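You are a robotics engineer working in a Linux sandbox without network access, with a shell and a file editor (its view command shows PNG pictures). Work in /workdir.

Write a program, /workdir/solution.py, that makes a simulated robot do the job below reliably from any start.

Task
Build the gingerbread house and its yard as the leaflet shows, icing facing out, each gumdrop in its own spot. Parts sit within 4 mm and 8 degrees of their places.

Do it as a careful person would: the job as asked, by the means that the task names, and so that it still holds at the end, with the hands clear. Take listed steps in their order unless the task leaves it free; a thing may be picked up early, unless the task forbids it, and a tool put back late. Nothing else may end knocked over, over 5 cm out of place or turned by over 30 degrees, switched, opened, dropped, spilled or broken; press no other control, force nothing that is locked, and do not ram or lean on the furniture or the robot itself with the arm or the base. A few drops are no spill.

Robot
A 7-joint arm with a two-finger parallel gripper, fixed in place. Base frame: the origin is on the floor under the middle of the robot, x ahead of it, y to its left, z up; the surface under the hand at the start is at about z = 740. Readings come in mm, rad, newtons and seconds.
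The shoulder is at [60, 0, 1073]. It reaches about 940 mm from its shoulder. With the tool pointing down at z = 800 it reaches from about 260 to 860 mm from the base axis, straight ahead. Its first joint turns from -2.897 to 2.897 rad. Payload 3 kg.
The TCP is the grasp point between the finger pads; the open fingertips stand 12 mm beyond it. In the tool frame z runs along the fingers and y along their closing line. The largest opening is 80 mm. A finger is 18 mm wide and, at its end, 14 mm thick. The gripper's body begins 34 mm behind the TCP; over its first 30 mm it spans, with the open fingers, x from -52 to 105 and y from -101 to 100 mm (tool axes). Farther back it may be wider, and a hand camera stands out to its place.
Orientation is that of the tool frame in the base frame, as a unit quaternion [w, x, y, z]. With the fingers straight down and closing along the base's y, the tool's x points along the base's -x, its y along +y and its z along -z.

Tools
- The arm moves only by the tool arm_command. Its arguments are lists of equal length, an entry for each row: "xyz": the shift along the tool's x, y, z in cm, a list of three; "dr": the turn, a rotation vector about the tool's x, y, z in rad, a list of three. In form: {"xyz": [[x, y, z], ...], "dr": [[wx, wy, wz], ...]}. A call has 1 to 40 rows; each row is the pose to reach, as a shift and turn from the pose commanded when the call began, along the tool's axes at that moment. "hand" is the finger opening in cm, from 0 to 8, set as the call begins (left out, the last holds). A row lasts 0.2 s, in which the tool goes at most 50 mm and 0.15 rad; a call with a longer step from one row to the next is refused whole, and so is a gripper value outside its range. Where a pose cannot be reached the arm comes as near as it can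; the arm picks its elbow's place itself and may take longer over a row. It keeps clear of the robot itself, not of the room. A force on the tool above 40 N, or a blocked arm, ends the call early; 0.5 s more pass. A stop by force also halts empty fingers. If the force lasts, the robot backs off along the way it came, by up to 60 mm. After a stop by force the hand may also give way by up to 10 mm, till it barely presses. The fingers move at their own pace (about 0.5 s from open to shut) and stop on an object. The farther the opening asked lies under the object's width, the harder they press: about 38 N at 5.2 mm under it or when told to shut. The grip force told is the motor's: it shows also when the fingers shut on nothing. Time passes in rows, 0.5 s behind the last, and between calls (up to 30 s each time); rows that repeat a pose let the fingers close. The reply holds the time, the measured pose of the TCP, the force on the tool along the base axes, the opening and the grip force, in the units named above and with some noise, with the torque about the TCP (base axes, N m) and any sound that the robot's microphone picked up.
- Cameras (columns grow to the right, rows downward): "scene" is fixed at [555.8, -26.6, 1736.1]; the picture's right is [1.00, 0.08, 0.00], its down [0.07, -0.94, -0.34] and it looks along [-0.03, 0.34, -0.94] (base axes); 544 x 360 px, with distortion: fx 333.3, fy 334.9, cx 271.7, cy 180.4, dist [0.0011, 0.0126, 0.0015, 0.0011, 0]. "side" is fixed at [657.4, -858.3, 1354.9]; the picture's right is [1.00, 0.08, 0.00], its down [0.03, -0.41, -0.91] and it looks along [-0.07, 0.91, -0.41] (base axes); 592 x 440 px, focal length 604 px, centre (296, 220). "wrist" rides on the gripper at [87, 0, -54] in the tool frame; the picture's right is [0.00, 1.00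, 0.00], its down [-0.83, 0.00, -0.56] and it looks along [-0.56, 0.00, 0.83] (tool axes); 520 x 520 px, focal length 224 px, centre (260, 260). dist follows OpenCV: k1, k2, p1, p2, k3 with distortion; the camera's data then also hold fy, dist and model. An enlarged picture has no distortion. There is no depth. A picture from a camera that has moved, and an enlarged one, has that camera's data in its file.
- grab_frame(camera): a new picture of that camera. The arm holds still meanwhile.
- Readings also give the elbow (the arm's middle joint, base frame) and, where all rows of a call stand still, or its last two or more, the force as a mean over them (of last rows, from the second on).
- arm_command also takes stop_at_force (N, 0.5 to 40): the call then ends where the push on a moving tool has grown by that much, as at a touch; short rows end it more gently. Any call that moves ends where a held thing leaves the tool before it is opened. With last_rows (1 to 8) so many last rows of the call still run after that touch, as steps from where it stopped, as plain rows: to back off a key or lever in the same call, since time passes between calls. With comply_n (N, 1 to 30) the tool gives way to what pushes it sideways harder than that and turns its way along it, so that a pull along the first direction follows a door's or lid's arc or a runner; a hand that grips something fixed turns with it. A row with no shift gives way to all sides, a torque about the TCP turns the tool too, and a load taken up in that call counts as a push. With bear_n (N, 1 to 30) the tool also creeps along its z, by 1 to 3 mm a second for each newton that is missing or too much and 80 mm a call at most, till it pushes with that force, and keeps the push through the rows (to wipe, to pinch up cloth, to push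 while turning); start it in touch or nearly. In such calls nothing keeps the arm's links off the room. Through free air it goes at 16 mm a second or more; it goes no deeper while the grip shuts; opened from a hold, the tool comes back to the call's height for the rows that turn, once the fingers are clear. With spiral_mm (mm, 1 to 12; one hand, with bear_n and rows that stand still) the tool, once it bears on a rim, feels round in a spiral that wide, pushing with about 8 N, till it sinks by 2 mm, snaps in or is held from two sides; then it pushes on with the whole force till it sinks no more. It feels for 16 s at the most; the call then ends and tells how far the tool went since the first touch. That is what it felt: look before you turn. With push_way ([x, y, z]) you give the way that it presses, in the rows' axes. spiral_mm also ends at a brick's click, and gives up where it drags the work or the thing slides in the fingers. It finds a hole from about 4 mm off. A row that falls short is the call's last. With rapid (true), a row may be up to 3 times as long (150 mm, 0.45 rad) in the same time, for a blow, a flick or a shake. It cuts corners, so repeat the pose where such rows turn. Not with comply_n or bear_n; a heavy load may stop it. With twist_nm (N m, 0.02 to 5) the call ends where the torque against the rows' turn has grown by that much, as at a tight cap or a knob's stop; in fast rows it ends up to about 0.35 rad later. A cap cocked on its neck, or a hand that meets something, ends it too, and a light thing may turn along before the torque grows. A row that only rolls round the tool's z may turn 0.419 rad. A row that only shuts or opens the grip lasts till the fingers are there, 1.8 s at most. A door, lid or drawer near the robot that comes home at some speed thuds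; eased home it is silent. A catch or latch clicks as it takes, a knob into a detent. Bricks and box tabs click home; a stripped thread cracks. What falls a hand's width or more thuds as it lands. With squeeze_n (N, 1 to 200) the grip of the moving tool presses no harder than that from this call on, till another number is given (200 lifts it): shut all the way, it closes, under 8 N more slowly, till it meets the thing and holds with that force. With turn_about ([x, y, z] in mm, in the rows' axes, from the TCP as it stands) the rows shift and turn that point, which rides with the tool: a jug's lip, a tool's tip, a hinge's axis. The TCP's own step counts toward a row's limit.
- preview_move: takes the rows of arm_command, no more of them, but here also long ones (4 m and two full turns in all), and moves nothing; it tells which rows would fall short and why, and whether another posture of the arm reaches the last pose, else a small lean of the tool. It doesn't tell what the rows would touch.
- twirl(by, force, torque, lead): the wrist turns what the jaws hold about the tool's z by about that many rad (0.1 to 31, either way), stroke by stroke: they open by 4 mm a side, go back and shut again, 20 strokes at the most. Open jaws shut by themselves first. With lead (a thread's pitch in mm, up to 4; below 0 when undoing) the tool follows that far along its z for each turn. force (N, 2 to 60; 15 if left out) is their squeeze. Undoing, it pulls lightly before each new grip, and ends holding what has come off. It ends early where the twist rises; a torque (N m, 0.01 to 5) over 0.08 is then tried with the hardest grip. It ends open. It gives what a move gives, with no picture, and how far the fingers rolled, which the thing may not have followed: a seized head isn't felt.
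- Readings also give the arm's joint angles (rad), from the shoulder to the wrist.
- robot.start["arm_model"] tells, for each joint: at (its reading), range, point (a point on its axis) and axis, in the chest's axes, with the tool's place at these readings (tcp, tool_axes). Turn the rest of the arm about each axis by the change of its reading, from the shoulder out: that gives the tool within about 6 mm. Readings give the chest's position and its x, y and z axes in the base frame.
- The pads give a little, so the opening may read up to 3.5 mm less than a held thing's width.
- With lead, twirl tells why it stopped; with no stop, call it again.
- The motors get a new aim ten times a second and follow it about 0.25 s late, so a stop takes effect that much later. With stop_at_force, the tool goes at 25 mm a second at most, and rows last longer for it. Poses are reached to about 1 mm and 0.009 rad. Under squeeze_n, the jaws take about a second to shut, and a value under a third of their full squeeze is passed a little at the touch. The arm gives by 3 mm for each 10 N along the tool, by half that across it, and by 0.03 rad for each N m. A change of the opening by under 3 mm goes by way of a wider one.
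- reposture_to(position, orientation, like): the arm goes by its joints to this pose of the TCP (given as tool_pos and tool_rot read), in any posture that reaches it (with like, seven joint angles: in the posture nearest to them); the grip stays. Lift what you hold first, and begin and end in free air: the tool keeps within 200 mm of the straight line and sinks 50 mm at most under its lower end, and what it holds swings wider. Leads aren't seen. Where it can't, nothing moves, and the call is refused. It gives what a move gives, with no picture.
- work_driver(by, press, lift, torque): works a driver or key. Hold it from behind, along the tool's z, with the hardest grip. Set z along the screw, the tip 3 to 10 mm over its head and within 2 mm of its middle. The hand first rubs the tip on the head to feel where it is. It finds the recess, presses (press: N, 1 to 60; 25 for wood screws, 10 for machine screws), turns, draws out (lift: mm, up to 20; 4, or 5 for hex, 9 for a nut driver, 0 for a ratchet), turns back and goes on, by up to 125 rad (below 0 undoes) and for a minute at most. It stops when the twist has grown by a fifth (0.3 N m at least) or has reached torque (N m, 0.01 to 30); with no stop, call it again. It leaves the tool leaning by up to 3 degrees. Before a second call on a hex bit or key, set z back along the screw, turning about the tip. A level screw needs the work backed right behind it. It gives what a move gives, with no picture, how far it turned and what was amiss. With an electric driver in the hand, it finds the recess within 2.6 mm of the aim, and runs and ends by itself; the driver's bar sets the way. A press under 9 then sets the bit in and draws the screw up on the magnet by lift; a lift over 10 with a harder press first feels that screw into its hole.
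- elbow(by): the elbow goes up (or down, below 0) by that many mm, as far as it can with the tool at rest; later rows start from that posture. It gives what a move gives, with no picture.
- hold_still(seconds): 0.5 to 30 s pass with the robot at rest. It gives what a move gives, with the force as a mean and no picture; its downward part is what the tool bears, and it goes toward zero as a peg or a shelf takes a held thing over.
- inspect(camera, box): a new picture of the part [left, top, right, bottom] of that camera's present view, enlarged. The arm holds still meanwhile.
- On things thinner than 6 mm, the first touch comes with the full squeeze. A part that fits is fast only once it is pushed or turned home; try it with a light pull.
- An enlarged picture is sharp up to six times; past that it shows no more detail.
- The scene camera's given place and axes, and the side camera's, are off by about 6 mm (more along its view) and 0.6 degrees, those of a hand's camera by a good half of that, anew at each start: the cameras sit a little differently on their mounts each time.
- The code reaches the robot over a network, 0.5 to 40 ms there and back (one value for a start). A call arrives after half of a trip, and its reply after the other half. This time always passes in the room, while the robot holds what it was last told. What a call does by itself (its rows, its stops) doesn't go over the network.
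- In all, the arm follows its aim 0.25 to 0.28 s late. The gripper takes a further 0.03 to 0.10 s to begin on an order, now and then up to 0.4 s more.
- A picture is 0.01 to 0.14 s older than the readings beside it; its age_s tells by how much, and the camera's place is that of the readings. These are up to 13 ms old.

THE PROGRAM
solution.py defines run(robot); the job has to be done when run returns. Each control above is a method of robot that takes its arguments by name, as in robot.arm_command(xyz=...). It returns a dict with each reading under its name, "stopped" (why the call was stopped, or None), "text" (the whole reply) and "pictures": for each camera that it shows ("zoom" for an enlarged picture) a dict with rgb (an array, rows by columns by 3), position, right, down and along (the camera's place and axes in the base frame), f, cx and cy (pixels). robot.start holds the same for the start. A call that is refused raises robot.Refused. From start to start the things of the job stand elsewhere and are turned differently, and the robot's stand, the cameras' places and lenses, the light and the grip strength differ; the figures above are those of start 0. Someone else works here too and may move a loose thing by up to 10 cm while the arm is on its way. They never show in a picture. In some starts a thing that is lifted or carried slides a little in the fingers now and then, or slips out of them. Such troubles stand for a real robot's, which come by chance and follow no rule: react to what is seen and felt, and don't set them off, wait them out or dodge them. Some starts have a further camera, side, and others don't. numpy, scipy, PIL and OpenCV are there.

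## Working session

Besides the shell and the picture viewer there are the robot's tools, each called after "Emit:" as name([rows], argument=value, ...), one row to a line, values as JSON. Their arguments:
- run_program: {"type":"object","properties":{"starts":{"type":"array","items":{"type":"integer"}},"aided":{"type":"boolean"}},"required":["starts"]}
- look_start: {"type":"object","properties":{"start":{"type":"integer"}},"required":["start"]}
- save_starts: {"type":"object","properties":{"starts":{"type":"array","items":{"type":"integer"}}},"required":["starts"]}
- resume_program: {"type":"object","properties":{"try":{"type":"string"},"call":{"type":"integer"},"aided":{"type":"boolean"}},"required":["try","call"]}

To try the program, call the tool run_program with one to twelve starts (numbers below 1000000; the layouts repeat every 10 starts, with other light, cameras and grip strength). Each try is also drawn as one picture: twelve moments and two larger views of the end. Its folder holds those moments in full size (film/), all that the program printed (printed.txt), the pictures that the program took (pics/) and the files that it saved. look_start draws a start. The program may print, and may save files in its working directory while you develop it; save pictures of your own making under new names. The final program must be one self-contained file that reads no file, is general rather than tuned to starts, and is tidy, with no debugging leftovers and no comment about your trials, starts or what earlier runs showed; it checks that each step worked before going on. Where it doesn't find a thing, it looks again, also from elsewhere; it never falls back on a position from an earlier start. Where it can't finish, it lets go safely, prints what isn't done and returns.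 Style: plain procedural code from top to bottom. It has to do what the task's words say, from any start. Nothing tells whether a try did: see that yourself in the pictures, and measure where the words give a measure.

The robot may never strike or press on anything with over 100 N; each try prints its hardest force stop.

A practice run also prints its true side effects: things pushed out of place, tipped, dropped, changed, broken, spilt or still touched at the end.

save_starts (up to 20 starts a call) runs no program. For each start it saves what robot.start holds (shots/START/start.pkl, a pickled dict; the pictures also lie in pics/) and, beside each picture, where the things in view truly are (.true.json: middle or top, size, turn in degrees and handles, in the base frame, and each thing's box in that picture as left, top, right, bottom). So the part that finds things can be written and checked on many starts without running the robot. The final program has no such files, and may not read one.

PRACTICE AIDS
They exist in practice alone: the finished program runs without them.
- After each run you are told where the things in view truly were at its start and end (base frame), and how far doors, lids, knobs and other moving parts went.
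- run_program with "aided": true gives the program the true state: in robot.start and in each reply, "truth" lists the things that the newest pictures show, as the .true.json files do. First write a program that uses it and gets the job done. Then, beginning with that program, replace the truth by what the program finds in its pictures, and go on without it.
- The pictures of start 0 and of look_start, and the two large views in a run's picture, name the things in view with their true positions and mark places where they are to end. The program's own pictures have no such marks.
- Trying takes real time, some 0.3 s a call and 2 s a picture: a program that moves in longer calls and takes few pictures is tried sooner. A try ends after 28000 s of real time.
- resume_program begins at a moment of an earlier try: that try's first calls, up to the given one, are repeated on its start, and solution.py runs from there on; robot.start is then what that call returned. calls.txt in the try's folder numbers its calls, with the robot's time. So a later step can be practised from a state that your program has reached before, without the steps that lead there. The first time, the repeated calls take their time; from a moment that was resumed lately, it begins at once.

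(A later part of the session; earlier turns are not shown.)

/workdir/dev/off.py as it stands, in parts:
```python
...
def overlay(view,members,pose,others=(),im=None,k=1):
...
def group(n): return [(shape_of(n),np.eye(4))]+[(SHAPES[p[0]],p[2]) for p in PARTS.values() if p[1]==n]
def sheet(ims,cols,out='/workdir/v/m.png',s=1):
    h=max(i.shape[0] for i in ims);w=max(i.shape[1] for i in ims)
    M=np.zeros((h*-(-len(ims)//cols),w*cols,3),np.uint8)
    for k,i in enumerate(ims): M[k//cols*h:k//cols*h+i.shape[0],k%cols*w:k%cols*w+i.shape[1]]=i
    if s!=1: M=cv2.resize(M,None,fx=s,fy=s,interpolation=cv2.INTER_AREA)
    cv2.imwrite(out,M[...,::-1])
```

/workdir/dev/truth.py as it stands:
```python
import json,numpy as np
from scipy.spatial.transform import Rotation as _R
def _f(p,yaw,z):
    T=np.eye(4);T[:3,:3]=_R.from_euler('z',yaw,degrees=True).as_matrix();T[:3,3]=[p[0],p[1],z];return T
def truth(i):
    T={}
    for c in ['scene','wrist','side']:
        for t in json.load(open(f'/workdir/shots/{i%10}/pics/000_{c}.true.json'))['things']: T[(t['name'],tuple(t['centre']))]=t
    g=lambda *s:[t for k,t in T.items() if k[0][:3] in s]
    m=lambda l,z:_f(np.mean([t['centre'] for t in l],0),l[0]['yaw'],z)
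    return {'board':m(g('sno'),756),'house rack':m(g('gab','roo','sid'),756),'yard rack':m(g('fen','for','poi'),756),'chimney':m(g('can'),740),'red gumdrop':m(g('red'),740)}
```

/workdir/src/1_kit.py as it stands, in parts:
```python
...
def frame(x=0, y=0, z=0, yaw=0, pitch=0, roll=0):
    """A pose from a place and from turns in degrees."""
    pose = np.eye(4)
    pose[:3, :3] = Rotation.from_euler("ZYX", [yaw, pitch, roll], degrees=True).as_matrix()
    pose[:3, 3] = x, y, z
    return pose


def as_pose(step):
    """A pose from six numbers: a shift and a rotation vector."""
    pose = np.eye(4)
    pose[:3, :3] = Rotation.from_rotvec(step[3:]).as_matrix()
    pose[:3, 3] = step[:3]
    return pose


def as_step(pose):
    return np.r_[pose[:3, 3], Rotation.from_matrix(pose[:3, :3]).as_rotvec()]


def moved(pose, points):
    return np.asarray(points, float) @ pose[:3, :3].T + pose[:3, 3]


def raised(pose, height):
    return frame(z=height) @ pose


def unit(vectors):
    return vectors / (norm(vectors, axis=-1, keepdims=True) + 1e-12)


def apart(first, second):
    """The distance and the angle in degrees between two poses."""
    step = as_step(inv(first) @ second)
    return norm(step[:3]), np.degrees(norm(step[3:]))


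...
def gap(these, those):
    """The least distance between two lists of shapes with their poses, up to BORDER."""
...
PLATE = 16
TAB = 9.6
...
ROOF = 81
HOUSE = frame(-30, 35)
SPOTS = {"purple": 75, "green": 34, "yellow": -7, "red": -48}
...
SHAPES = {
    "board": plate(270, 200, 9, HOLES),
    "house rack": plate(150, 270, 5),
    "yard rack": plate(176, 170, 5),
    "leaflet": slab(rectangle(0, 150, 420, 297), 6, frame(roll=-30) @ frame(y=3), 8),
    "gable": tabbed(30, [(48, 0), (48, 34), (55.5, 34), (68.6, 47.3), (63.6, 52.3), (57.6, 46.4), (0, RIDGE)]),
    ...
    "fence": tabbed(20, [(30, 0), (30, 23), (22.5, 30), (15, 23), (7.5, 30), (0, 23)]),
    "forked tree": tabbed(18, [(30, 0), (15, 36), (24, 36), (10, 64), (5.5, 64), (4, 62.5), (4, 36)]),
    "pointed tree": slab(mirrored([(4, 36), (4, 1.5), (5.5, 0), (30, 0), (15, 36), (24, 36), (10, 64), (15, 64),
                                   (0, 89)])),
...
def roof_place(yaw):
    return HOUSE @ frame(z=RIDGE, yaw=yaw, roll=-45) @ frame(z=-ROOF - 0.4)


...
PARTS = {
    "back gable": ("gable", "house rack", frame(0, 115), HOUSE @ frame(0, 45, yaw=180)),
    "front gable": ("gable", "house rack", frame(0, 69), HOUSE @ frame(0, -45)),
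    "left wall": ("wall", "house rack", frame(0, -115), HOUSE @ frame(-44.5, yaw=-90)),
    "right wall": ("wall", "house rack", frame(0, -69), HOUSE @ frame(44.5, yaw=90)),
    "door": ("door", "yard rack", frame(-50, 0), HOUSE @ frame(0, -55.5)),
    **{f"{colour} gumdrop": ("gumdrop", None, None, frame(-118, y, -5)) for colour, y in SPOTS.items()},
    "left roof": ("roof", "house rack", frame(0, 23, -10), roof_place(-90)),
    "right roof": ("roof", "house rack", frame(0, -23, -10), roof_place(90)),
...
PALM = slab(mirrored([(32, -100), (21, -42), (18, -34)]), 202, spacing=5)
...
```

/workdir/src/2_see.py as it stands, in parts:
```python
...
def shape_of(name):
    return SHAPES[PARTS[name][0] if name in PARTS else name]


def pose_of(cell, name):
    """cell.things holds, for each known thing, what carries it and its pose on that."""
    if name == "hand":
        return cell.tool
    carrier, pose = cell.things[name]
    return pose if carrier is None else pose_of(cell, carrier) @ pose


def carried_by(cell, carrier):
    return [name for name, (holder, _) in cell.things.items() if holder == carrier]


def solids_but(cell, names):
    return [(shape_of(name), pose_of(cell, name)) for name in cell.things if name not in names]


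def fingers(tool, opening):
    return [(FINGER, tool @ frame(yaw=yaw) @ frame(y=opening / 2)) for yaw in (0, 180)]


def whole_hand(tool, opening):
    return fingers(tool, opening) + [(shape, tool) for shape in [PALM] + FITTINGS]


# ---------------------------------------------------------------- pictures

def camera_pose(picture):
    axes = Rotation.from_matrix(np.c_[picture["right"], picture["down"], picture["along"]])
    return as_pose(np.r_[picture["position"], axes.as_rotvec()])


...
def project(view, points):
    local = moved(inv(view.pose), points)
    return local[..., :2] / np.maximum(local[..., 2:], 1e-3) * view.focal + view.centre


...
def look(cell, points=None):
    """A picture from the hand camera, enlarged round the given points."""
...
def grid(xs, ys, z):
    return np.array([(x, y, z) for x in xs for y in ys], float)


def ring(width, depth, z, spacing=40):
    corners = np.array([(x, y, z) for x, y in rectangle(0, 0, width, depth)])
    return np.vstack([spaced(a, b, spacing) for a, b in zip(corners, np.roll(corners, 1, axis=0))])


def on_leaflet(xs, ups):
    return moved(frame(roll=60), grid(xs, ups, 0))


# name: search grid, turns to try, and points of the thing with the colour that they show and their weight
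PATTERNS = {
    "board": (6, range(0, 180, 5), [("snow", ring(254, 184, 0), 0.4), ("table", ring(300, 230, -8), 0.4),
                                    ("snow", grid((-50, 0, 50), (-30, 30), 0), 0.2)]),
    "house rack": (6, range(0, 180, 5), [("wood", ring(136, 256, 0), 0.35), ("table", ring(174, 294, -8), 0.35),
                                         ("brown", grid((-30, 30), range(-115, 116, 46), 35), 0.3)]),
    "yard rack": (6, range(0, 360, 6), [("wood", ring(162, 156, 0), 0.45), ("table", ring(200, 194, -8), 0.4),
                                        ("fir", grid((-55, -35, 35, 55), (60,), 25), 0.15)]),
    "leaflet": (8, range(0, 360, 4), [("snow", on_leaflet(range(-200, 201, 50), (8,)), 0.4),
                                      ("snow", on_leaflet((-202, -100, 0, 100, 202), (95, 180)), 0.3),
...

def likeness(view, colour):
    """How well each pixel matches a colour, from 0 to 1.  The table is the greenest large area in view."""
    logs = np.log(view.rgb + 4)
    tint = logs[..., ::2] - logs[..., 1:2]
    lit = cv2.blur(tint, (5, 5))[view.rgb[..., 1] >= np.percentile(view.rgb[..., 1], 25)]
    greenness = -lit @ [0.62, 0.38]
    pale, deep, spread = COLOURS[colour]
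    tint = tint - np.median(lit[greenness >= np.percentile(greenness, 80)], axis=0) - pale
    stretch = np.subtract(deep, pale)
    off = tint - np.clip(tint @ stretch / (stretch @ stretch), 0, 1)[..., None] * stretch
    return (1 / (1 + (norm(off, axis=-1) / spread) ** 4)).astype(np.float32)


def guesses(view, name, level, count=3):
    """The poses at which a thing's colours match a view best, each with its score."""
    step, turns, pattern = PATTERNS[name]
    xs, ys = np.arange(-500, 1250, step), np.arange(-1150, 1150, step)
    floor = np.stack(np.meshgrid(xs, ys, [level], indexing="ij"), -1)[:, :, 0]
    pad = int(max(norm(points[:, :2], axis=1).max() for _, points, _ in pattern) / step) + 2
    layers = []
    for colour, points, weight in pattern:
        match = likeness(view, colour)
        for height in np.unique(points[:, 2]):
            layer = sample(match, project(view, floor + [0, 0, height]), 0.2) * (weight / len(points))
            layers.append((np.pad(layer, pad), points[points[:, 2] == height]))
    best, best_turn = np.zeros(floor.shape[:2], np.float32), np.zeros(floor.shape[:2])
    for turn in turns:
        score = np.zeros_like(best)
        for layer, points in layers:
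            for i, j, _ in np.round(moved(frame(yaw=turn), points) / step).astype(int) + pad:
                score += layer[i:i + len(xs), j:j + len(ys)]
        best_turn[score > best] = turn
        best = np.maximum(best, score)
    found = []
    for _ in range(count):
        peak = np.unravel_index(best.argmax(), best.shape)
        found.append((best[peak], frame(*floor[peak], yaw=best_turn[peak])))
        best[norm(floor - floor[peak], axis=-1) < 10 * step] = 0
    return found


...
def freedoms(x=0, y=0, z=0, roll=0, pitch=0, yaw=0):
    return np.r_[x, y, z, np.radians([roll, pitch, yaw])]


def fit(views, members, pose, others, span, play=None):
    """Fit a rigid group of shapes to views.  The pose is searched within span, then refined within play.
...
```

```bash
cd /workdir && cat > src/3_move.py <<'E'


# ---------------------------------------------------------------- moving

ROW_MM = 42
ROW_DEGREES = 7.5
CRUISE = 290    # height of the tool over the table on its way from place to place


def note(cell, reply):
    w, x, y, z = reply["tool_rot"]
    cell.reply = reply
    cell.tool = as_pose(np.r_[reply["tool_pos"], Rotation.from_quat([x, y, z, w]).as_rotvec()])


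def as_rows(start, poses):
    steps = np.array([as_step(inv(start) @ pose) for pose in poses])
    for before, turn in zip(steps[:, 3:], steps[1:, 3:]):
        other_way = turn - 2 * np.pi * unit(turn)
        if norm(other_way - before) < norm(turn - before):
            turn[:] = other_way
    return {"xyz": (steps[:, :3] / 10).tolist(), "dr": steps[:, 3:].tolist()}


def follow(cell, poses, **options):
    """Run through poses, one for each row.  Tells whether the arm got to the end without a stop."""
    poses = [cell.tool] + poses
    for k in range(1, len(poses), 40):
        note(cell, cell.robot.arm_command(**as_rows(poses[k - 1], poses[k:k + 40]), **options))
        if cell.reply["stopped"]:
            return False
    return True


def line(start, goal, pace=ROW_MM):
    length, angle = apart(start, goal)
    count = int(max(length / pace, angle / ROW_DEGREES)) + 1
    return [start @ as_pose(as_step(inv(start) @ goal) * k / count) for k in range(1, count + 1)]


def go(cell, goal, pace=20):
    return follow(cell, line(cell.tool, goal, pace) + [goal])


def feel(cell, goal, force=5, pace=4):
    """Go slowly and stop at a touch."""
    return follow(cell, line(cell.tool, goal, pace) + [goal], stop_at_force=force)


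def set_fingers(cell, opening):
    follow(cell, [cell.tool] * 3, hand=opening / 10)


def settle(cell, goal, point=(0, 0, 0), tolerance=0.5):
    """Correct the tool's pose until a point that rides with it is where the goal has it."""
    for _ in range(10):
        miss = moved(goal, point) - moved(cell.tool, point)
        askew = apart(cell.tool, goal)[1] > 0.45
        if norm(miss[:2]) < tolerance and abs(miss[2]) < 0.9 and not askew:
            break
        if not feel(cell, goal if askew else frame(*miss) @ cell.tool):
            return False
    return True


def to_polar(cell, tool, spin_near=None):
    """A tool pose as bearing, radius and height from the shoulder, two leans and a spin, angles in degrees."""
    x, y, z = tool[:3, 3] - cell.shoulder
    bearing = np.degrees(np.arctan2(y, x))
    turn = (frame(yaw=-bearing) @ tool @ frame(pitch=180))[:3, :3]
    aside, outward, spin = Rotation.from_matrix(turn).as_euler("XYZ", degrees=True)
    near = cell.easy_spin if spin_near is None else spin_near
    return np.array([bearing, np.hypot(x, y), z, aside, outward, (spin - near + 180) % 360 - 180 + near])


def from_polar(cell, polar):
    bearing, radius, z, aside, outward, spin = polar
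    return (frame(*cell.shoulder, yaw=bearing) @ frame(radius, 0, z, roll=aside) @ frame(pitch=outward)
            @ frame(yaw=spin, pitch=180))


def aloft(cell, polar):
    return np.array([polar[0], np.clip(polar[1], 340, 720), cell.table + CRUISE - cell.shoulder[2], 0, 0, polar[5]])


def route(cell, goals):
    """The rows of a way that rises, swings round the robot and comes down to each of the goals in turn."""
    stops = [to_polar(cell, cell.tool, -np.degrees(cell.reply["joint angles"][6]))]
    for goal in goals:
        stops += [aloft(cell, stops[-1]), aloft(cell, to_polar(cell, goal)), to_polar(cell, goal)]
    poses = []
    for start, end in zip(stops, stops[1:]):
        swing, outward, rise, *leans, spin = end - start
        length = norm([np.radians(swing) * max(start[1], end[1]), outward, rise])
        count = int(max(length / ROW_MM, (norm(leans) + abs(swing + spin)) / ROW_DEGREES)) + 1
        poses += [from_polar(cell, polar) for polar in np.linspace(start, end, count + 1)[1:]]
    return poses


def reachable(cell, goals):
    poses = route(cell, goals)
    stride = len(poses) // 30 + 1
    kept = [pose for k, pose in enumerate(poses) if k % stride == 0 or any(np.allclose(pose, g) for g in goals)]
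    return "would fall short" not in cell.robot.preview_move(**as_rows(cell.tool, kept))


def travel(cell, goal, **options):
    """Go to a pose in free air, over the top of everything.  Tells whether the tool got there."""
    poses = route(cell, [goal])
    if not follow(cell, poses[:-1] + line(poses[-2], goal, ROW_MM / 3) + [goal], **options):
        return False
    length, angle = apart(cell.tool, goal)
    return length < 15 and angle < 4


def strain(cell, tool):
    """How near a pose takes the arm to the ends of its reach and of its wrist's turn."""
    _, radius, z, aside, outward, spin = to_polar(cell, tool)
    wrist = norm(moved(frame(radius, 0, z, roll=aside) @ frame(pitch=outward), (-88, 0, 207)))
    return (max(0, wrist - 650, 300 - wrist) / 20) ** 2 + (max(0, abs(spin - cell.easy_spin) - 125) / 20) ** 2
E
cat > src/4_find.py <<'E'


# ---------------------------------------------------------------- keeping track of things

ENOUGH = 0.55   # share of a thing's edges that has to be found in a picture


def put(cell, name, carrier, pose):
    cell.things[name] = carrier, pose if carrier is None else inv(pose_of(cell, carrier)) @ pose


def members_of(cell, name):
    return [(shape_of(name), np.eye(4))] + [(shape_of(part), cell.things[part][1]) for part in carried_by(cell, name)]


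def points_of(cell, name):
    return np.vstack([moved(pose_of(cell, name) @ at, shape.points) for shape, at in members_of(cell, name)])


def measure(cell, name, views, span, play=None, guess=None):
    """Fit a thing, with all that it carries, to views."""
    others = solids_but(cell, [name] + carried_by(cell, name))
    return fit(views, members_of(cell, name), pose_of(cell, name) if guess is None else guess, others, span, play)


def track(cell, name, views):
    """Update the place of a thing that stands on the table.  Tells whether it is still about where it was."""
    shape = shape_of(name)
    pose, share = measure(cell, name, views, freedoms(5, 5, yaw=0 if shape.turned else 200 / shape.high[0]))
    if share > ENOUGH:
        put(cell, name, None, pose)
    return share > ENOUGH


def viewpoint(cell, point, spin=0):
    """A pose at cruising height from which the hand camera sees a point past the fingers."""
    polar = to_polar(cell, frame(*point, pitch=180))
    polar[5] = spin
    beside = from_polar(cell, polar) @ frame(x=70)
    return from_polar(cell, aloft(cell, to_polar(cell, beside)))


def wide_views(cell, views):
    """The views given, then new ones, first from here and then from all over the table."""
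    yield from list(views)
    for radius, swing in [(None, None)] + list(itertools.product((560, 340), (-35, 35, 0, -75, 75))):
        if radius:
            travel(cell, from_polar(cell, aloft(cell, [cell.ahead + swing, radius, 0, 0, 0, 0])))
        for take in (overview, look):
            views.append(take(cell))
            yield views[-1]


def confirm(cell, name, guess):
    """Look closely at a guessed place and measure the thing there.  Tells whether it is that thing."""
    put(cell, name, None, guess)
    travel(cell, viewpoint(cell, guess[:3, 3]))
    points = points_of(cell, name)
    view = look(cell, np.vstack([points + shift for shift in ring(50, 50, 0)]))
    others = solids_but(cell, [name] + carried_by(cell, name))
    score, guess = guesses(view, name, guess[2, 3], others, 1)[0]
    shape = shape_of(name)
    span = freedoms(9, 9, yaw=0 if shape.turned else np.clip(400 / shape.high[0], 5, 25))
    play = span + freedoms(z=5, roll=1, pitch=1) * (name == "leaflet" or not cell.calibrated)
    flips = (0, 180) if name in ("board", "house rack", "yard rack") else (0, 60, 120) if name == "chimney" else (0,)
    pose, share = max((measure(cell, name, [view], span, play, guess @ frame(yaw=flip)) for flip in flips),
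                      key=lambda result: result[1])
    put(cell, name, None, pose)
    return score > 0.55 and share > ENOUGH


def seek(cell, name, views):
    """Find a thing anywhere on the table."""
    level = cell.table + (PLATE if name in ("board", "house rack", "yard rack") else 0)
    for view in wide_views(cell, views):
        for score, guess in guesses(view, name, level, solids_but(cell, [name] + carried_by(cell, name))):
            if score > PATTERNS[name][0] and confirm(cell, name, guess):
                return
    raise RuntimeError(f"the {name} was not found")


def calibrate(cell):
    """Measure the hand camera's mount and the table's height from views of the board from all round."""
    board, tools, views = pose_of(cell, "board"), [], []
    for spin, lean, away in ((-90, 10, 290), (-20, -40, 260), (45, 5, 300), (110, -40, 280), (180, 0, 270)):
        polar = to_polar(cell, board @ frame(pitch=180))
        polar[5] = spin
        tool = from_polar(cell, polar) @ frame(pitch=-lean)
        go(cell, tool @ frame(*-moved(cell.mount, (0, -0.15 * away, away))), ROW_MM)
        follow(cell, [cell.tool] * 2)
        tools.append(cell.tool)
        views.append(look(cell, points_of(cell, "board")))
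    points = SHAPES["board"].points
    for span in (freedoms(12, 12, yaw=2), freedoms()):
        fits = [measure(cell, "board", [view], span, freedoms(5, 5, 5, 1, 1, 1)) for view in views]
        seen = [(view, tool, project(view, moved(pose, points)))
                for view, tool, (pose, share) in zip(views, tools, fits) if share > ENOUGH]
        if len(seen) < 4:
            raise RuntimeError("the board could not be measured")

        def misfit(values):
            put(cell, "board", None, board @ frame(*values[6:]))
            for view, tool in zip(views, tools):
                view.pose = tool @ cell.mount @ frame(*values[:6])
            return np.ravel([project(view, points_of(cell, "board")) - pixels for view, _, pixels in seen])

        best = least_squares(misfit, np.zeros(10), loss="soft_l1", f_scale=0.5).x
        misfit(best)
    cell.mount = cell.mount @ frame(*best[:6])
    cell.table = pose_of(cell, "board")[2, 3] - PLATE
    cell.calibrated = True


def survey(cell):
    views = []
    seek(cell, "board", views)
    calibrate(cell)
    for rack in ("house rack", "yard rack"):
        cell.things.update({name: (rack, at) for name, (_, holder, at, _) in PARTS.items() if holder == rack})
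        seek(cell, rack, views)
    for name in ["leaflet"] + [name for name in PARTS if name not in cell.things]:
        seek(cell, name, views)
E
cat > src/5_build.py <<'E'


# ---------------------------------------------------------------- choosing a grip

FACES, EDGES, ANY = (0, 180), (90, 270), range(0, 360, 30)

# kind: ways to hold it, each with the hand's turns, the grasp point and the width there
HOLDS = {
    "gable": [(FACES, (0, 0, 88), 7)],
    "wall": [(FACES, (0, 0, 46), 7)],
    "door": [(EDGES, (0, -10, 22), 30)],
    "gumdrop": [(ANY, (0, 0, 19), 20)],
    "roof": [(FACES, (0, 0, ROOF), 7)],
    "chimney": [(FACES, (0, 0, 32), 22), (EDGES, (0, 0, 32), 32)],
    "forked tree": [(FACES, (0, 0, 56), 7)],
    "pointed tree": [(FACES, (0, 0, 80), 7)],
    "stick": [(ANY, (0, 0, 42), 10)],
    "fence": [(FACES, (0, 0, 21), 7), (EDGES, (0, 0, 19), 60)],
}
# kind: the turns about its upright axis under which it looks the same
SAME = {"gumdrop": ANY, "stick": ANY, "chimney": FACES, "fence": FACES, "forked tree": FACES, "pointed tree": FACES}
# kind: the heights over its place at which it has to enter something narrow
GATES = {"wall": (63, TAB), "gumdrop": (5,), "roof": (), "chimney": (), "pointed tree": (64, 36), "stick": (10,)}


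def kind_of(name):
    return PARTS[name][0]


def release_pose(cell, name, turn):
    """Where a part is let go.  The second roof stands steeper than it will lie, to leave room for a finger."""
    place = pose_of(cell, "board") @ PARTS[name][3] @ frame(yaw=turn)
    if kind_of(name) == "roof" and any(kind_of(part) == "roof" for part in carried_by(cell, "board")):
        return place @ frame(0, 3.5, 1.5, roll=13) @ frame(y=-3.5)
    return place


def crowding(cell, name, tool, opening):
    """The cost of the hand's nearness to other things at a pose and on the way down to it."""
    cost = 0
    hands = [whole_hand(raised(tool, height), opening) for height in (0, 20, 40)]
    others = solids_but(cell, [name])
    for pieces, least, ample in ((slice(2), 0, 3), (slice(2, None), 2, 12)):
        solids = [piece for hand in hands for piece in hand[pieces]]
        lowest = min(moved(pose, shape.points)[:, 2].min() for shape, pose in solids)
        room = min(gap(solids, others), lowest - cell.table)
        cost += np.inf if room <= least else 4 * max(0, (ample - room) / (ample - least)) ** 2
    return cost


def choose_grip(cell, name):
    """The easiest way to hold a part that leaves the hand room both where it is and where it goes."""
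    kind, pose, costs, choices = kind_of(name), pose_of(cell, name), {}, []
    for turns, point, width in HOLDS[kind]:
        for yaw, lean, turn in itertools.product(turns, range(-50, 51, 10), SAME.get(kind, (0,))):
            grip = frame(*point, yaw=yaw, pitch=lean, roll=180)
            tools = pose @ grip, release_pose(cell, name, turn) @ grip
            openings = width + 14, width + (4 if kind == "roof" else 8)
            cost = (lean / 25) ** 2 + abs(to_polar(cell, tools[0])[5] - to_polar(cell, tools[1])[5]) / 500
            for tool, opening in zip(tools, openings):
                key = tuple(tool.round(2).flat)
                if key not in costs:
                    costs[key] = strain(cell, tool) + crowding(cell, name, tool, opening)
                cost += costs[key]
            choices.append(SimpleNamespace(cost=cost, grip=grip, width=width, openings=openings, turn=turn, tools=tools))
    for choice in sorted(choices, key=lambda choice: choice.cost)[:25]:
        if choice.cost < np.inf and reachable(cell, choice.tools):
            return choice
    raise RuntimeError(f"there is no way to hold the {name}")


# ---------------------------------------------------------------- picking and placing

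def holding(cell, choice):
    return abs(cell.reply["width"] - choice.width + 0.8) < 2.5


def pick(cell, name):
    """Take a part from where it stands.  Returns how it is held."""
    stand = cell.things[name][0] or name
    for _ in range(5):
        choice = choose_grip(cell, name)
        arrived = travel(cell, raised(choice.tools[0], 60), hand=choice.openings[0] / 10)
        if not (arrived and track(cell, stand, [look(cell, points_of(cell, stand))])):
            seek(cell, stand, [])
            continue
        grasp = pose_of(cell, name) @ choice.grip
        go(cell, raised(grasp, 36))
        if feel(cell, grasp) and settle(cell, grasp):
            x, _, z, _, pitch, _ = as_step(inv(cell.tool) @ grasp)
            set_fingers(cell, 0)
            if holding(cell, choice):
                cell.things[name] = "hand", as_pose([x, 0, z, 0, pitch, 0]) @ inv(choice.grip)
                follow(cell, [raised(cell.tool, height) for height in (2, 4, 7, 10, 14, 22, 35, 50, 60)])
                return choice
            set_fingers(cell, choice.openings[0])
        go(cell, raised(cell.tool, 60))
    raise RuntimeError(f"the {name} could not be picked up")


def look_at_work(cell, name):
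    """Measure the part in the hand and the board under it."""
    close = look(cell, points_of(cell, name))
    held = cell.things[name][1]
    pose, share = fit([close], [(shape_of(name), held)], cell.tool, solids_but(cell, [name]), freedoms(),
                      freedoms(0.3, 0.5, 0.3, 0.5, 0.3, 0.5))
    put(cell, name, "hand", pose @ held)
    if not track(cell, "board", [close, look(cell, points_of(cell, "board"))]):
        raise RuntimeError("the board was lost")


def place(cell, name, choice):
    kind = kind_of(name)
    gates = GATES.get(kind, (TAB,))

    def goal(height, x=0, y=0):
        return raised(release_pose(cell, name, choice.turn) @ frame(x, y), height) @ inv(cell.things[name][1])

    def height():
        return pose_of(cell, name)[2, 3] - release_pose(cell, name, choice.turn)[2, 3]

    if not travel(cell, goal(85 if kind == "door" else max(gates, default=15) + 25)):
        raise RuntimeError(f"the {name} did not get to its place")
    look_at_work(cell, name)
    foot = cell.things[name][1][:3, 3]
    for gate in gates:
        go(cell, goal(gate + 8), 8)
        for x, y in ((0, 0), (0, 0), (0, 0.8), (0, -0.8), (1.2, 0), (-1.2, 0)):
            settle(cell, goal(gate + 2, x, y), foot, 0.3)
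            feel(cell, raised(cell.tool, gate - 4 - height()), 4, 2)
            if height() < gate - 2:
                break
            go(cell, raised(cell.tool, 4))
        else:
            raise RuntimeError(f"the {name} does not go in")
    if not gates:
        settle(cell, goal(5), foot, 0.4)
    for _ in range(4):
        free = feel(cell, raised(cell.tool, -max(height(), 0) - 2), 6 if gates else 2.5, 1.5 if gates else 1)
        if height() < 1 and not free:
            break
    go(cell, raised(cell.tool, 0.3 * max(0, cell.reply["ft_force"][2] - 2)))
    set_fingers(cell, choice.openings[1])
    cell.things[name] = "board", PARTS[name][3]
    if kind == "roof":
        go(cell, cell.tool @ frame(z=-30), 3)
    go(cell, raised(cell.tool, 50), 10)
    views = [look(cell, points_of(cell, "board"))]
    track(cell, "board", views)
    measure(cell, name, views, freedoms(3, 3, 3), freedoms(2, 2, 2, 3, 3, 3))


def build_order(cell):
    """The leaflet's order.  Of the two roofs, the one nearer the robot comes first."""
    order = list(PARTS)
    first = order.index("left roof")
    order[first:first + 2] = sorted(order[first:first + 2],
                                    key=lambda name: norm(release_pose(cell, name, 0)[:3, 3] - cell.shoulder))
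    return order


def run(robot):
    start, arm = robot.start, robot.start["arm_model"]
    cell = SimpleNamespace(robot=robot, things={}, table=740, calibrated=False,
                           shoulder=np.add(start["chest position"], arm["point"][0] @ np.array(start["chest axes"])),
                           easy_spin=-np.degrees(np.mean(arm["range"][6])))
    note(cell, start)
    cell.mount = inv(cell.tool) @ camera_pose(start["pictures"]["wrist"])
    cell.ahead = to_polar(cell, cell.tool)[0]
    try:
        survey(cell)
        for name in build_order(cell):
            place(cell, name, pick(cell, name))
    except (RuntimeError, robot.Refused) as trouble:
        print("Stopped:", trouble)
E
python3 - <<'E'
import re
s=open('/workdir/src/2_see.py').read()
s=s.replace('''# name: search grid, turns to try, and points of the thing with the colour that they show and their weight''','''# name: least score, search grid, turns to try, and points of the thing with their colour and their weight''')
s=s.replace('''"board": (6, range(0, 180, 5), [("snow", ring(254, 184, 0), 0.4), ("table", ring(300, 230, -8), 0.4),
                                    ("snow"''','''"board": (0.7, 6, range(0, 180, 5), [
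        ("snow", ring(254, 184, 0), 0.4), ("table", ring(300, 230, -8), 0.4),
        ("snow"''')
s=s.replace('''"house rack": (6, range(0, 180, 5), [("wood", ring(136, 256, 0), 0.35), ("table", ring(174, 294, -8), 0.35),
                                         ("brown"''','''"house rack": (0.58, 6, range(0, 180, 5), [
        ("wood", ring(136, 256, 0), 0.35), ("table", ring(174, 294, -8), 0.35),
        ("brown"''')
s=s.replace('''"yard rack": (6, range(0, 360, 6), [("wood", ring(162, 156, 0), 0.45), ("table", ring(200, 194, -8), 0.4),
                                        ("fir"''','''"yard rack": (0.65, 6, range(0, 360, 6), [
        ("wood", ring(162, 156, 0), 0.45), ("table", ring(200, 194, -8), 0.4),
        ("fir"''')
a=s.index('    "leaflet": (8,'); b=s.index('def likeness')
s=s[:a]+'''    "leaflet": (0.7, 8, range(0, 360, 4), [
        ("snow", on_leaflet(range(-200, 201, 50), (8,)), 0.4),
        ("snow", on_leaflet((-202, -100, 0, 100, 202), (95, 180)), 0.3),
        ("table", grid(range(-200, 201, 80), (-16,), 0), 0.2), ("table", on_leaflet((-226, 226), (8,)), 0.1)]),
    "chimney": (0.65, 3, range(0, 180, 15), [
        ("cream", grid((-11, 0, 11), (-6, 6), 41), 0.7), ("cream", ring(46, 36, 41, 14), -0.7),
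        ("table", ring(90, 90, 20, 30), 0.3)]),
    **{f"{colour} gumdrop": (0.65, 3, (0,), [
        (colour, grid((-4, 0, 4), (-4, 0, 4), 10), 0.7), (colour, ring(36, 36, 10, 12), -0.7),
        ("table", ring(44, 44, 10, 14), 0.3)]) for colour in SPOTS},
}


'''+s[b:]
s=s.replace('''def guesses(view, name, level, count=3):
    """The poses at which a thing's colours match a view best, each with its score."""
    step, turns, pattern = PATTERNS[name]
''','''def covered_by(view, solids):
    mask = np.zeros(view.rgb.shape[:2], np.uint8)
    for shape, pose in solids:
        points = moved(pose, shape.points)
        points = points[moved(inv(view.pose), points)[:, 2] > 5]
        if len(points):
            cv2.fillConvexPoly(mask, cv2.convexHull(project(view, points).astype(np.int32)), 1)
    return mask > 0


def guesses(view, name, level, others, count=2):
    """The poses at which a thing's colours match a view best, each with its score.  Other things are left out."""
    _, step, turns, pattern = PATTERNS[name]
    known = covered_by(view, others + view.hand)
''')
s=s.replace("match = likeness(view, colour)\n","match = np.where(known, np.float32(0.2), likeness(view, colour))\n")
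open('/workdir/src/2_see.py','w').write(s)
E
python3 - <<'E'
exec(open('/workdir/dev/off.py').read())
for y in (-90,90):
    P=inv(HOUSE)@roof_place(y); print(moved(P,[[0,3.5,0],[0,3.5,81],[0,-3.5,0],[0,-3.5,81]]))
E
```

```text
[[-55.08  -0.    43.97]
 [  2.19   0.   101.24]
 [-60.03  -0.    48.92]
 [ -2.76   0.   106.19]]
[[ 55.08  -0.    43.97]
 [ -2.19   0.   101.24]
 [ 60.03  -0.    48.92]
 [  2.76   0.   106.19]]
```

```bash
cd /workdir && sed -i 's/@ frame(z=-ROOF - 0.4)/@ frame(0, -3.5, -ROOF - 0.4)/' src/1_kit.py && cat > dev/debug.py <<'E'


# ======== debug layer
import pickle, time, sys, traceback
np.set_printoptions(suppress=True, precision=2, linewidth=200)
_L = []; _S = []; _C = {"n": 0, "depth": 0}
def _p(*a): _L.append(f"{_C['n']:4d} " + "  " * _C["depth"] + " ".join(str(x) for x in a))
def _D(a, b):
    s = as_step(inv(a) @ b); return np.r_[s[:3], np.degrees(s[3:])].round(2)
def _P(T): return np.r_[T[:3, 3], Rotation.from_matrix(T[:3, :3]).as_euler("ZYX", degrees=True)].round(1)
class _Robot:
    def __init__(s, r): s.r = r; s.start = r.start; s.Refused = r.Refused
    def __getattr__(s, k):
        f = getattr(s.r, k)
        def g(**kw):
            _C["n"] += 1
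            r = f(**kw); _C["last"] = r
            if "truth" in r: _C["truth"] = r["truth"]
            if k == "preview_move" and "would fall short" in r: _p("SHORT", r["would fall short"][-170:])
            if "tool_pos" in r:
                _p(".", k if k != "arm_command" else len(kw["xyz"]), r["tool_pos"], "F", r["ft_force"], "w", r["width"],
                   {a: b for a, b in kw.items() if a not in ("xyz", "dr")} or "", ("STOP " + r["stopped"][:110]) if r["stopped"] else "",
                   *[f"[{a}: {str(b)[:150]}]" for a, b in r.items() if a not in _KEYS])
            return r
        return g
_KEYS = {"stopped", "text", "time_s", "tool_pos", "tool_rot", "ft_force", "ft_torque", "width", "grip_force", "joint angles", "elbow",
         "chest position", "chest axes", "pictures", "truth", "joints allow a turn about the tool's z of"}
def _short(x):
    if isinstance(x, np.ndarray) and x.shape == (4, 4): return _P(x)
    if isinstance(x, (float, np.floating)): return round(float(x), 2)
    if isinstance(x, (str, int, bool, np.bool_)) or x is None: return x
    if isinstance(x, tuple): return "(" + " ".join(str(_short(y)) for y in x) + ")"
    if hasattr(x, "grip"): return f"cost {x.cost:.1f} grip {_P(x.grip)} turn {x.turn}"
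    return "_"
def _wrap(name):
    if name not in globals(): return
    f = globals()[name]
    def g(cell, *a, **k):
        _C["cell"] = cell
        _p(">" + name, *[_short(x) for x in a]); _C["depth"] += 1
        try: r = f(cell, *a, **k)
        finally: _C["depth"] -= 1
        _p("<" + name, _short(r), *([cell.reply["joint angles"]] if name == "travel" else []),
           *([_D(a[0], cell.tool)] if name in ("settle", "travel") else []), *([_P(cell.mount), cell.table] if name == "calibrate" else []))
        return r
    globals()[name] = g
for _n in "seek confirm calibrate travel settle choose_grip pick place look_at_work check_hold verify recover stand_up set_down final_check let_go find_fallen".split(): _wrap(_n)
_fit = fit
def fit(views, members, pose, others, span, play=None, **k):
    r = _fit(views, members, pose, others, span, play, **k)
    nm = [a for a, b in SHAPES.items() if b is members[0][0]]
    if not _C.get("quiet"): _p("fit", nm[0] if nm else "?", len(members), _D(pose, r[0]), "share", round(float(r[1]), 2), "->", _P(r[0]))
    return r
_mv = make_view
def make_view(picture, pose, hand=()):
    cell = _C["cell"]
    _S.append(dict(n=_C["n"], pic={k: v for k, v in picture.items() if k != "rgb"}, pose=pose, wrist=bool(hand), tool=cell.tool, mount=cell.mount,
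                   width=cell.reply["width"], things=dict(cell.things), truth=_C.get("truth"), table=cell.table))
    _p("PIC", "wrist" if hand else "scene", "f", picture["f"])
    return _mv(picture, pose, hand)
_run = run
def run(robot):
    t = time.time(), time.process_time()
    try: _run(_Robot(robot))
    except Exception: print(traceback.format_exc()[-900:])
    finally:
        open("log.txt", "w").write("\n".join(_L) + "\n"); pickle.dump(_S, open("states.pkl", "wb"))
        print("real", round(time.time() - t[0]), "cpu", round(time.process_time() - t[1]))
E
cat > mk.sh <<'E'
#!/bin/sh
# mk.sh [clean | extra files...]
cd /workdir
if [ "$1" = clean ]; then cat src/*.py > solution.py; else cat src/*.py dev/debug.py "$@" > solution.py; fi
python3 -c "exec(open('solution.py').read())" && wc -l solution.py
E
chmod +x mk.sh; ./mk.sh
cat >> dev/off.py <<'E'
def rundir(r): return glob.glob(f'/workdir/runs/{int(r):03d}_*')[0]
def states(r): return {s['n']:s for s in pickle.load(open(rundir(r)+'/states.pkl','rb'))}
def load(r,n):
    s=states(r)[n]; pic=dict(s['pic']); pic['rgb']=cv2.imread(f'{rundir(r)}/pics/{n:03d}_zoom.png')[...,::-1].copy()
    cell=SimpleNamespace(things=dict(s['things']),tool=s['tool'],mount=s['mount'],reply={'width':s['width']},table=s['table'],truth=s['truth'],shoulder=np.array([60,0,1073.]),easy_spin=45,calibrated=True)
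    hand=fingers(cell.tool @ frame(1, 0, 1), s["width"] - 1) + [(PALM, cell.tool @ frame(2, 0, 2))] if s['wrist'] else []
    v=make_view(pic,s['pose'],hand); v.raw=pic['rgb']
    return cell,v
def draw(cell,v,k=1,names=None):
    im=cv2.resize((255*(v.raw/255)**.7).astype(np.uint8),None,fx=k,fy=k)
    for nm in names or cell.things: overlay(v,[(shape_of(nm),np.eye(4))],pose_of(cell,nm),solids_but(cell,[nm]),im,k)
    return im
E
cat > show.py <<'E'
# show.py run cols scale n...   (n with r suffix: raw)
exec(open('/workdir/dev/off.py').read())
import os
if os.path.exists('/workdir/v/m.png'): os.remove('/workdir/v/m.png')
r=sys.argv[1];k=float(sys.argv[3]);ims=[]
for a in sys.argv[4:]:
    if ':' in a: r,a=a.split(':')
    c,v=load(r,int(a.rstrip('r')))
    if a[-1]=='r': c.things={}
    im=draw(c,v,k); cv2.putText(im,f'{r}:{a}',(3,14),0,.5,(255,0,255),1); ims.append(im)
sheet(ims,int(sys.argv[2]))
E
```

```text
1031 solution.py
```

Emit:
run_program(starts=[0], aided=true)

```text
start 0: the program ran to its end; ended at 733 s after 540 calls; force stops 0; side effects: gb tree top is still touched; picture: runs/011_start0/film.png
truly, at the start (base frame, mm): snow board middle [526.0, 258.0, 748.0], turned -45.0 degrees; side wall cookie middle [306.0, 403.0, 778.0], turned -42.0 degrees; gable cookie middle [429.0, 540.0, 803.0], turned -42.0 degrees; roof cookie middle [367.0, 471.0, 786.0], turned -42.0 degrees; fence cookie middle [731.0, 181.0, 766.0], turned -50.0 degrees; peppermint stick middle [809.0, 181.0, 776.0], turned -50.0 degrees; side wall cookie middle [337.0, 437.0, 778.0], turned -42.0 degrees; gable cookie middle [460.0, 574.0, 803.0], turned -42.0 degrees; roof cookie middle [398.0, 506.0, 786.0], turned -42.0 degrees; fence cookie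 middle [788.0, 112.0, 766.0], turned -50.0 degrees; peppermint stick middle [841.0, 143.0, 776.0], turned -50.0 degrees; door cookie middle [774.0, 224.0, 773.0], turned -50.0 degrees; forked tree cookie middle [823.0, 258.0, 783.0], turned -50.0 degrees; pointed tree cookie middle [881.0, 189.0, 790.0], turned -50.0 degrees; candy chimney middle [651.0, -42.0, 760.0], turned 79.0 degrees; red gumdrop middle [550.0, 46.0, 751.0], turned 13.0 degrees
truly, at the end (base frame, mm): snow board middle [528.0, 260.0, 748.0], turned -46.0 degrees; side wall cookie middle [502.0, 339.0, 778.0], turned -136.0 degrees; gable cookie middle [500.0, 275.0, 803.0], turned -46.0 degrees; roof cookie middle [554.0, 283.0, 833.0], turned 44.0 degrees; fence cookie middle [730.0, 181.0, 766.0], turned -50.0 degrees; peppermint stick middle [808.0, 181.0, 776.0], turned -50.0 degrees; side wall cookie middle [563.0, 274.0, 778.0], turned 44.0 degrees; gable cookie middle [569.0, 341.0, 803.0], turned 134.0 degrees; roof cookie middle [510.0, 329.0, 833.0], turned -136.0 degrees; fence cookie middle [788.0, 112.0, 766.0], turned -50.0 degrees; peppermint stick middle [840.0, 143.0, 776.0], turned -50.0 degrees; door cookie middle [492.0, 268.0, 773.0], turned -46.0 degrees; forked tree cookie middle [588.0, 197.0, 783.0], turned 133.0 degrees; pointed tree cookie middle [589.0, 197.0, 840.0], turned 43.0 degrees; candy chimney middle [533.0, 307.0, 877.0], turned 134.0 degrees; red gumdrop middle [412.0, 313.0, 761.0], turned 56.0 degrees
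Stopped: the pointed tree does not go in
real 481 cpu 31
```

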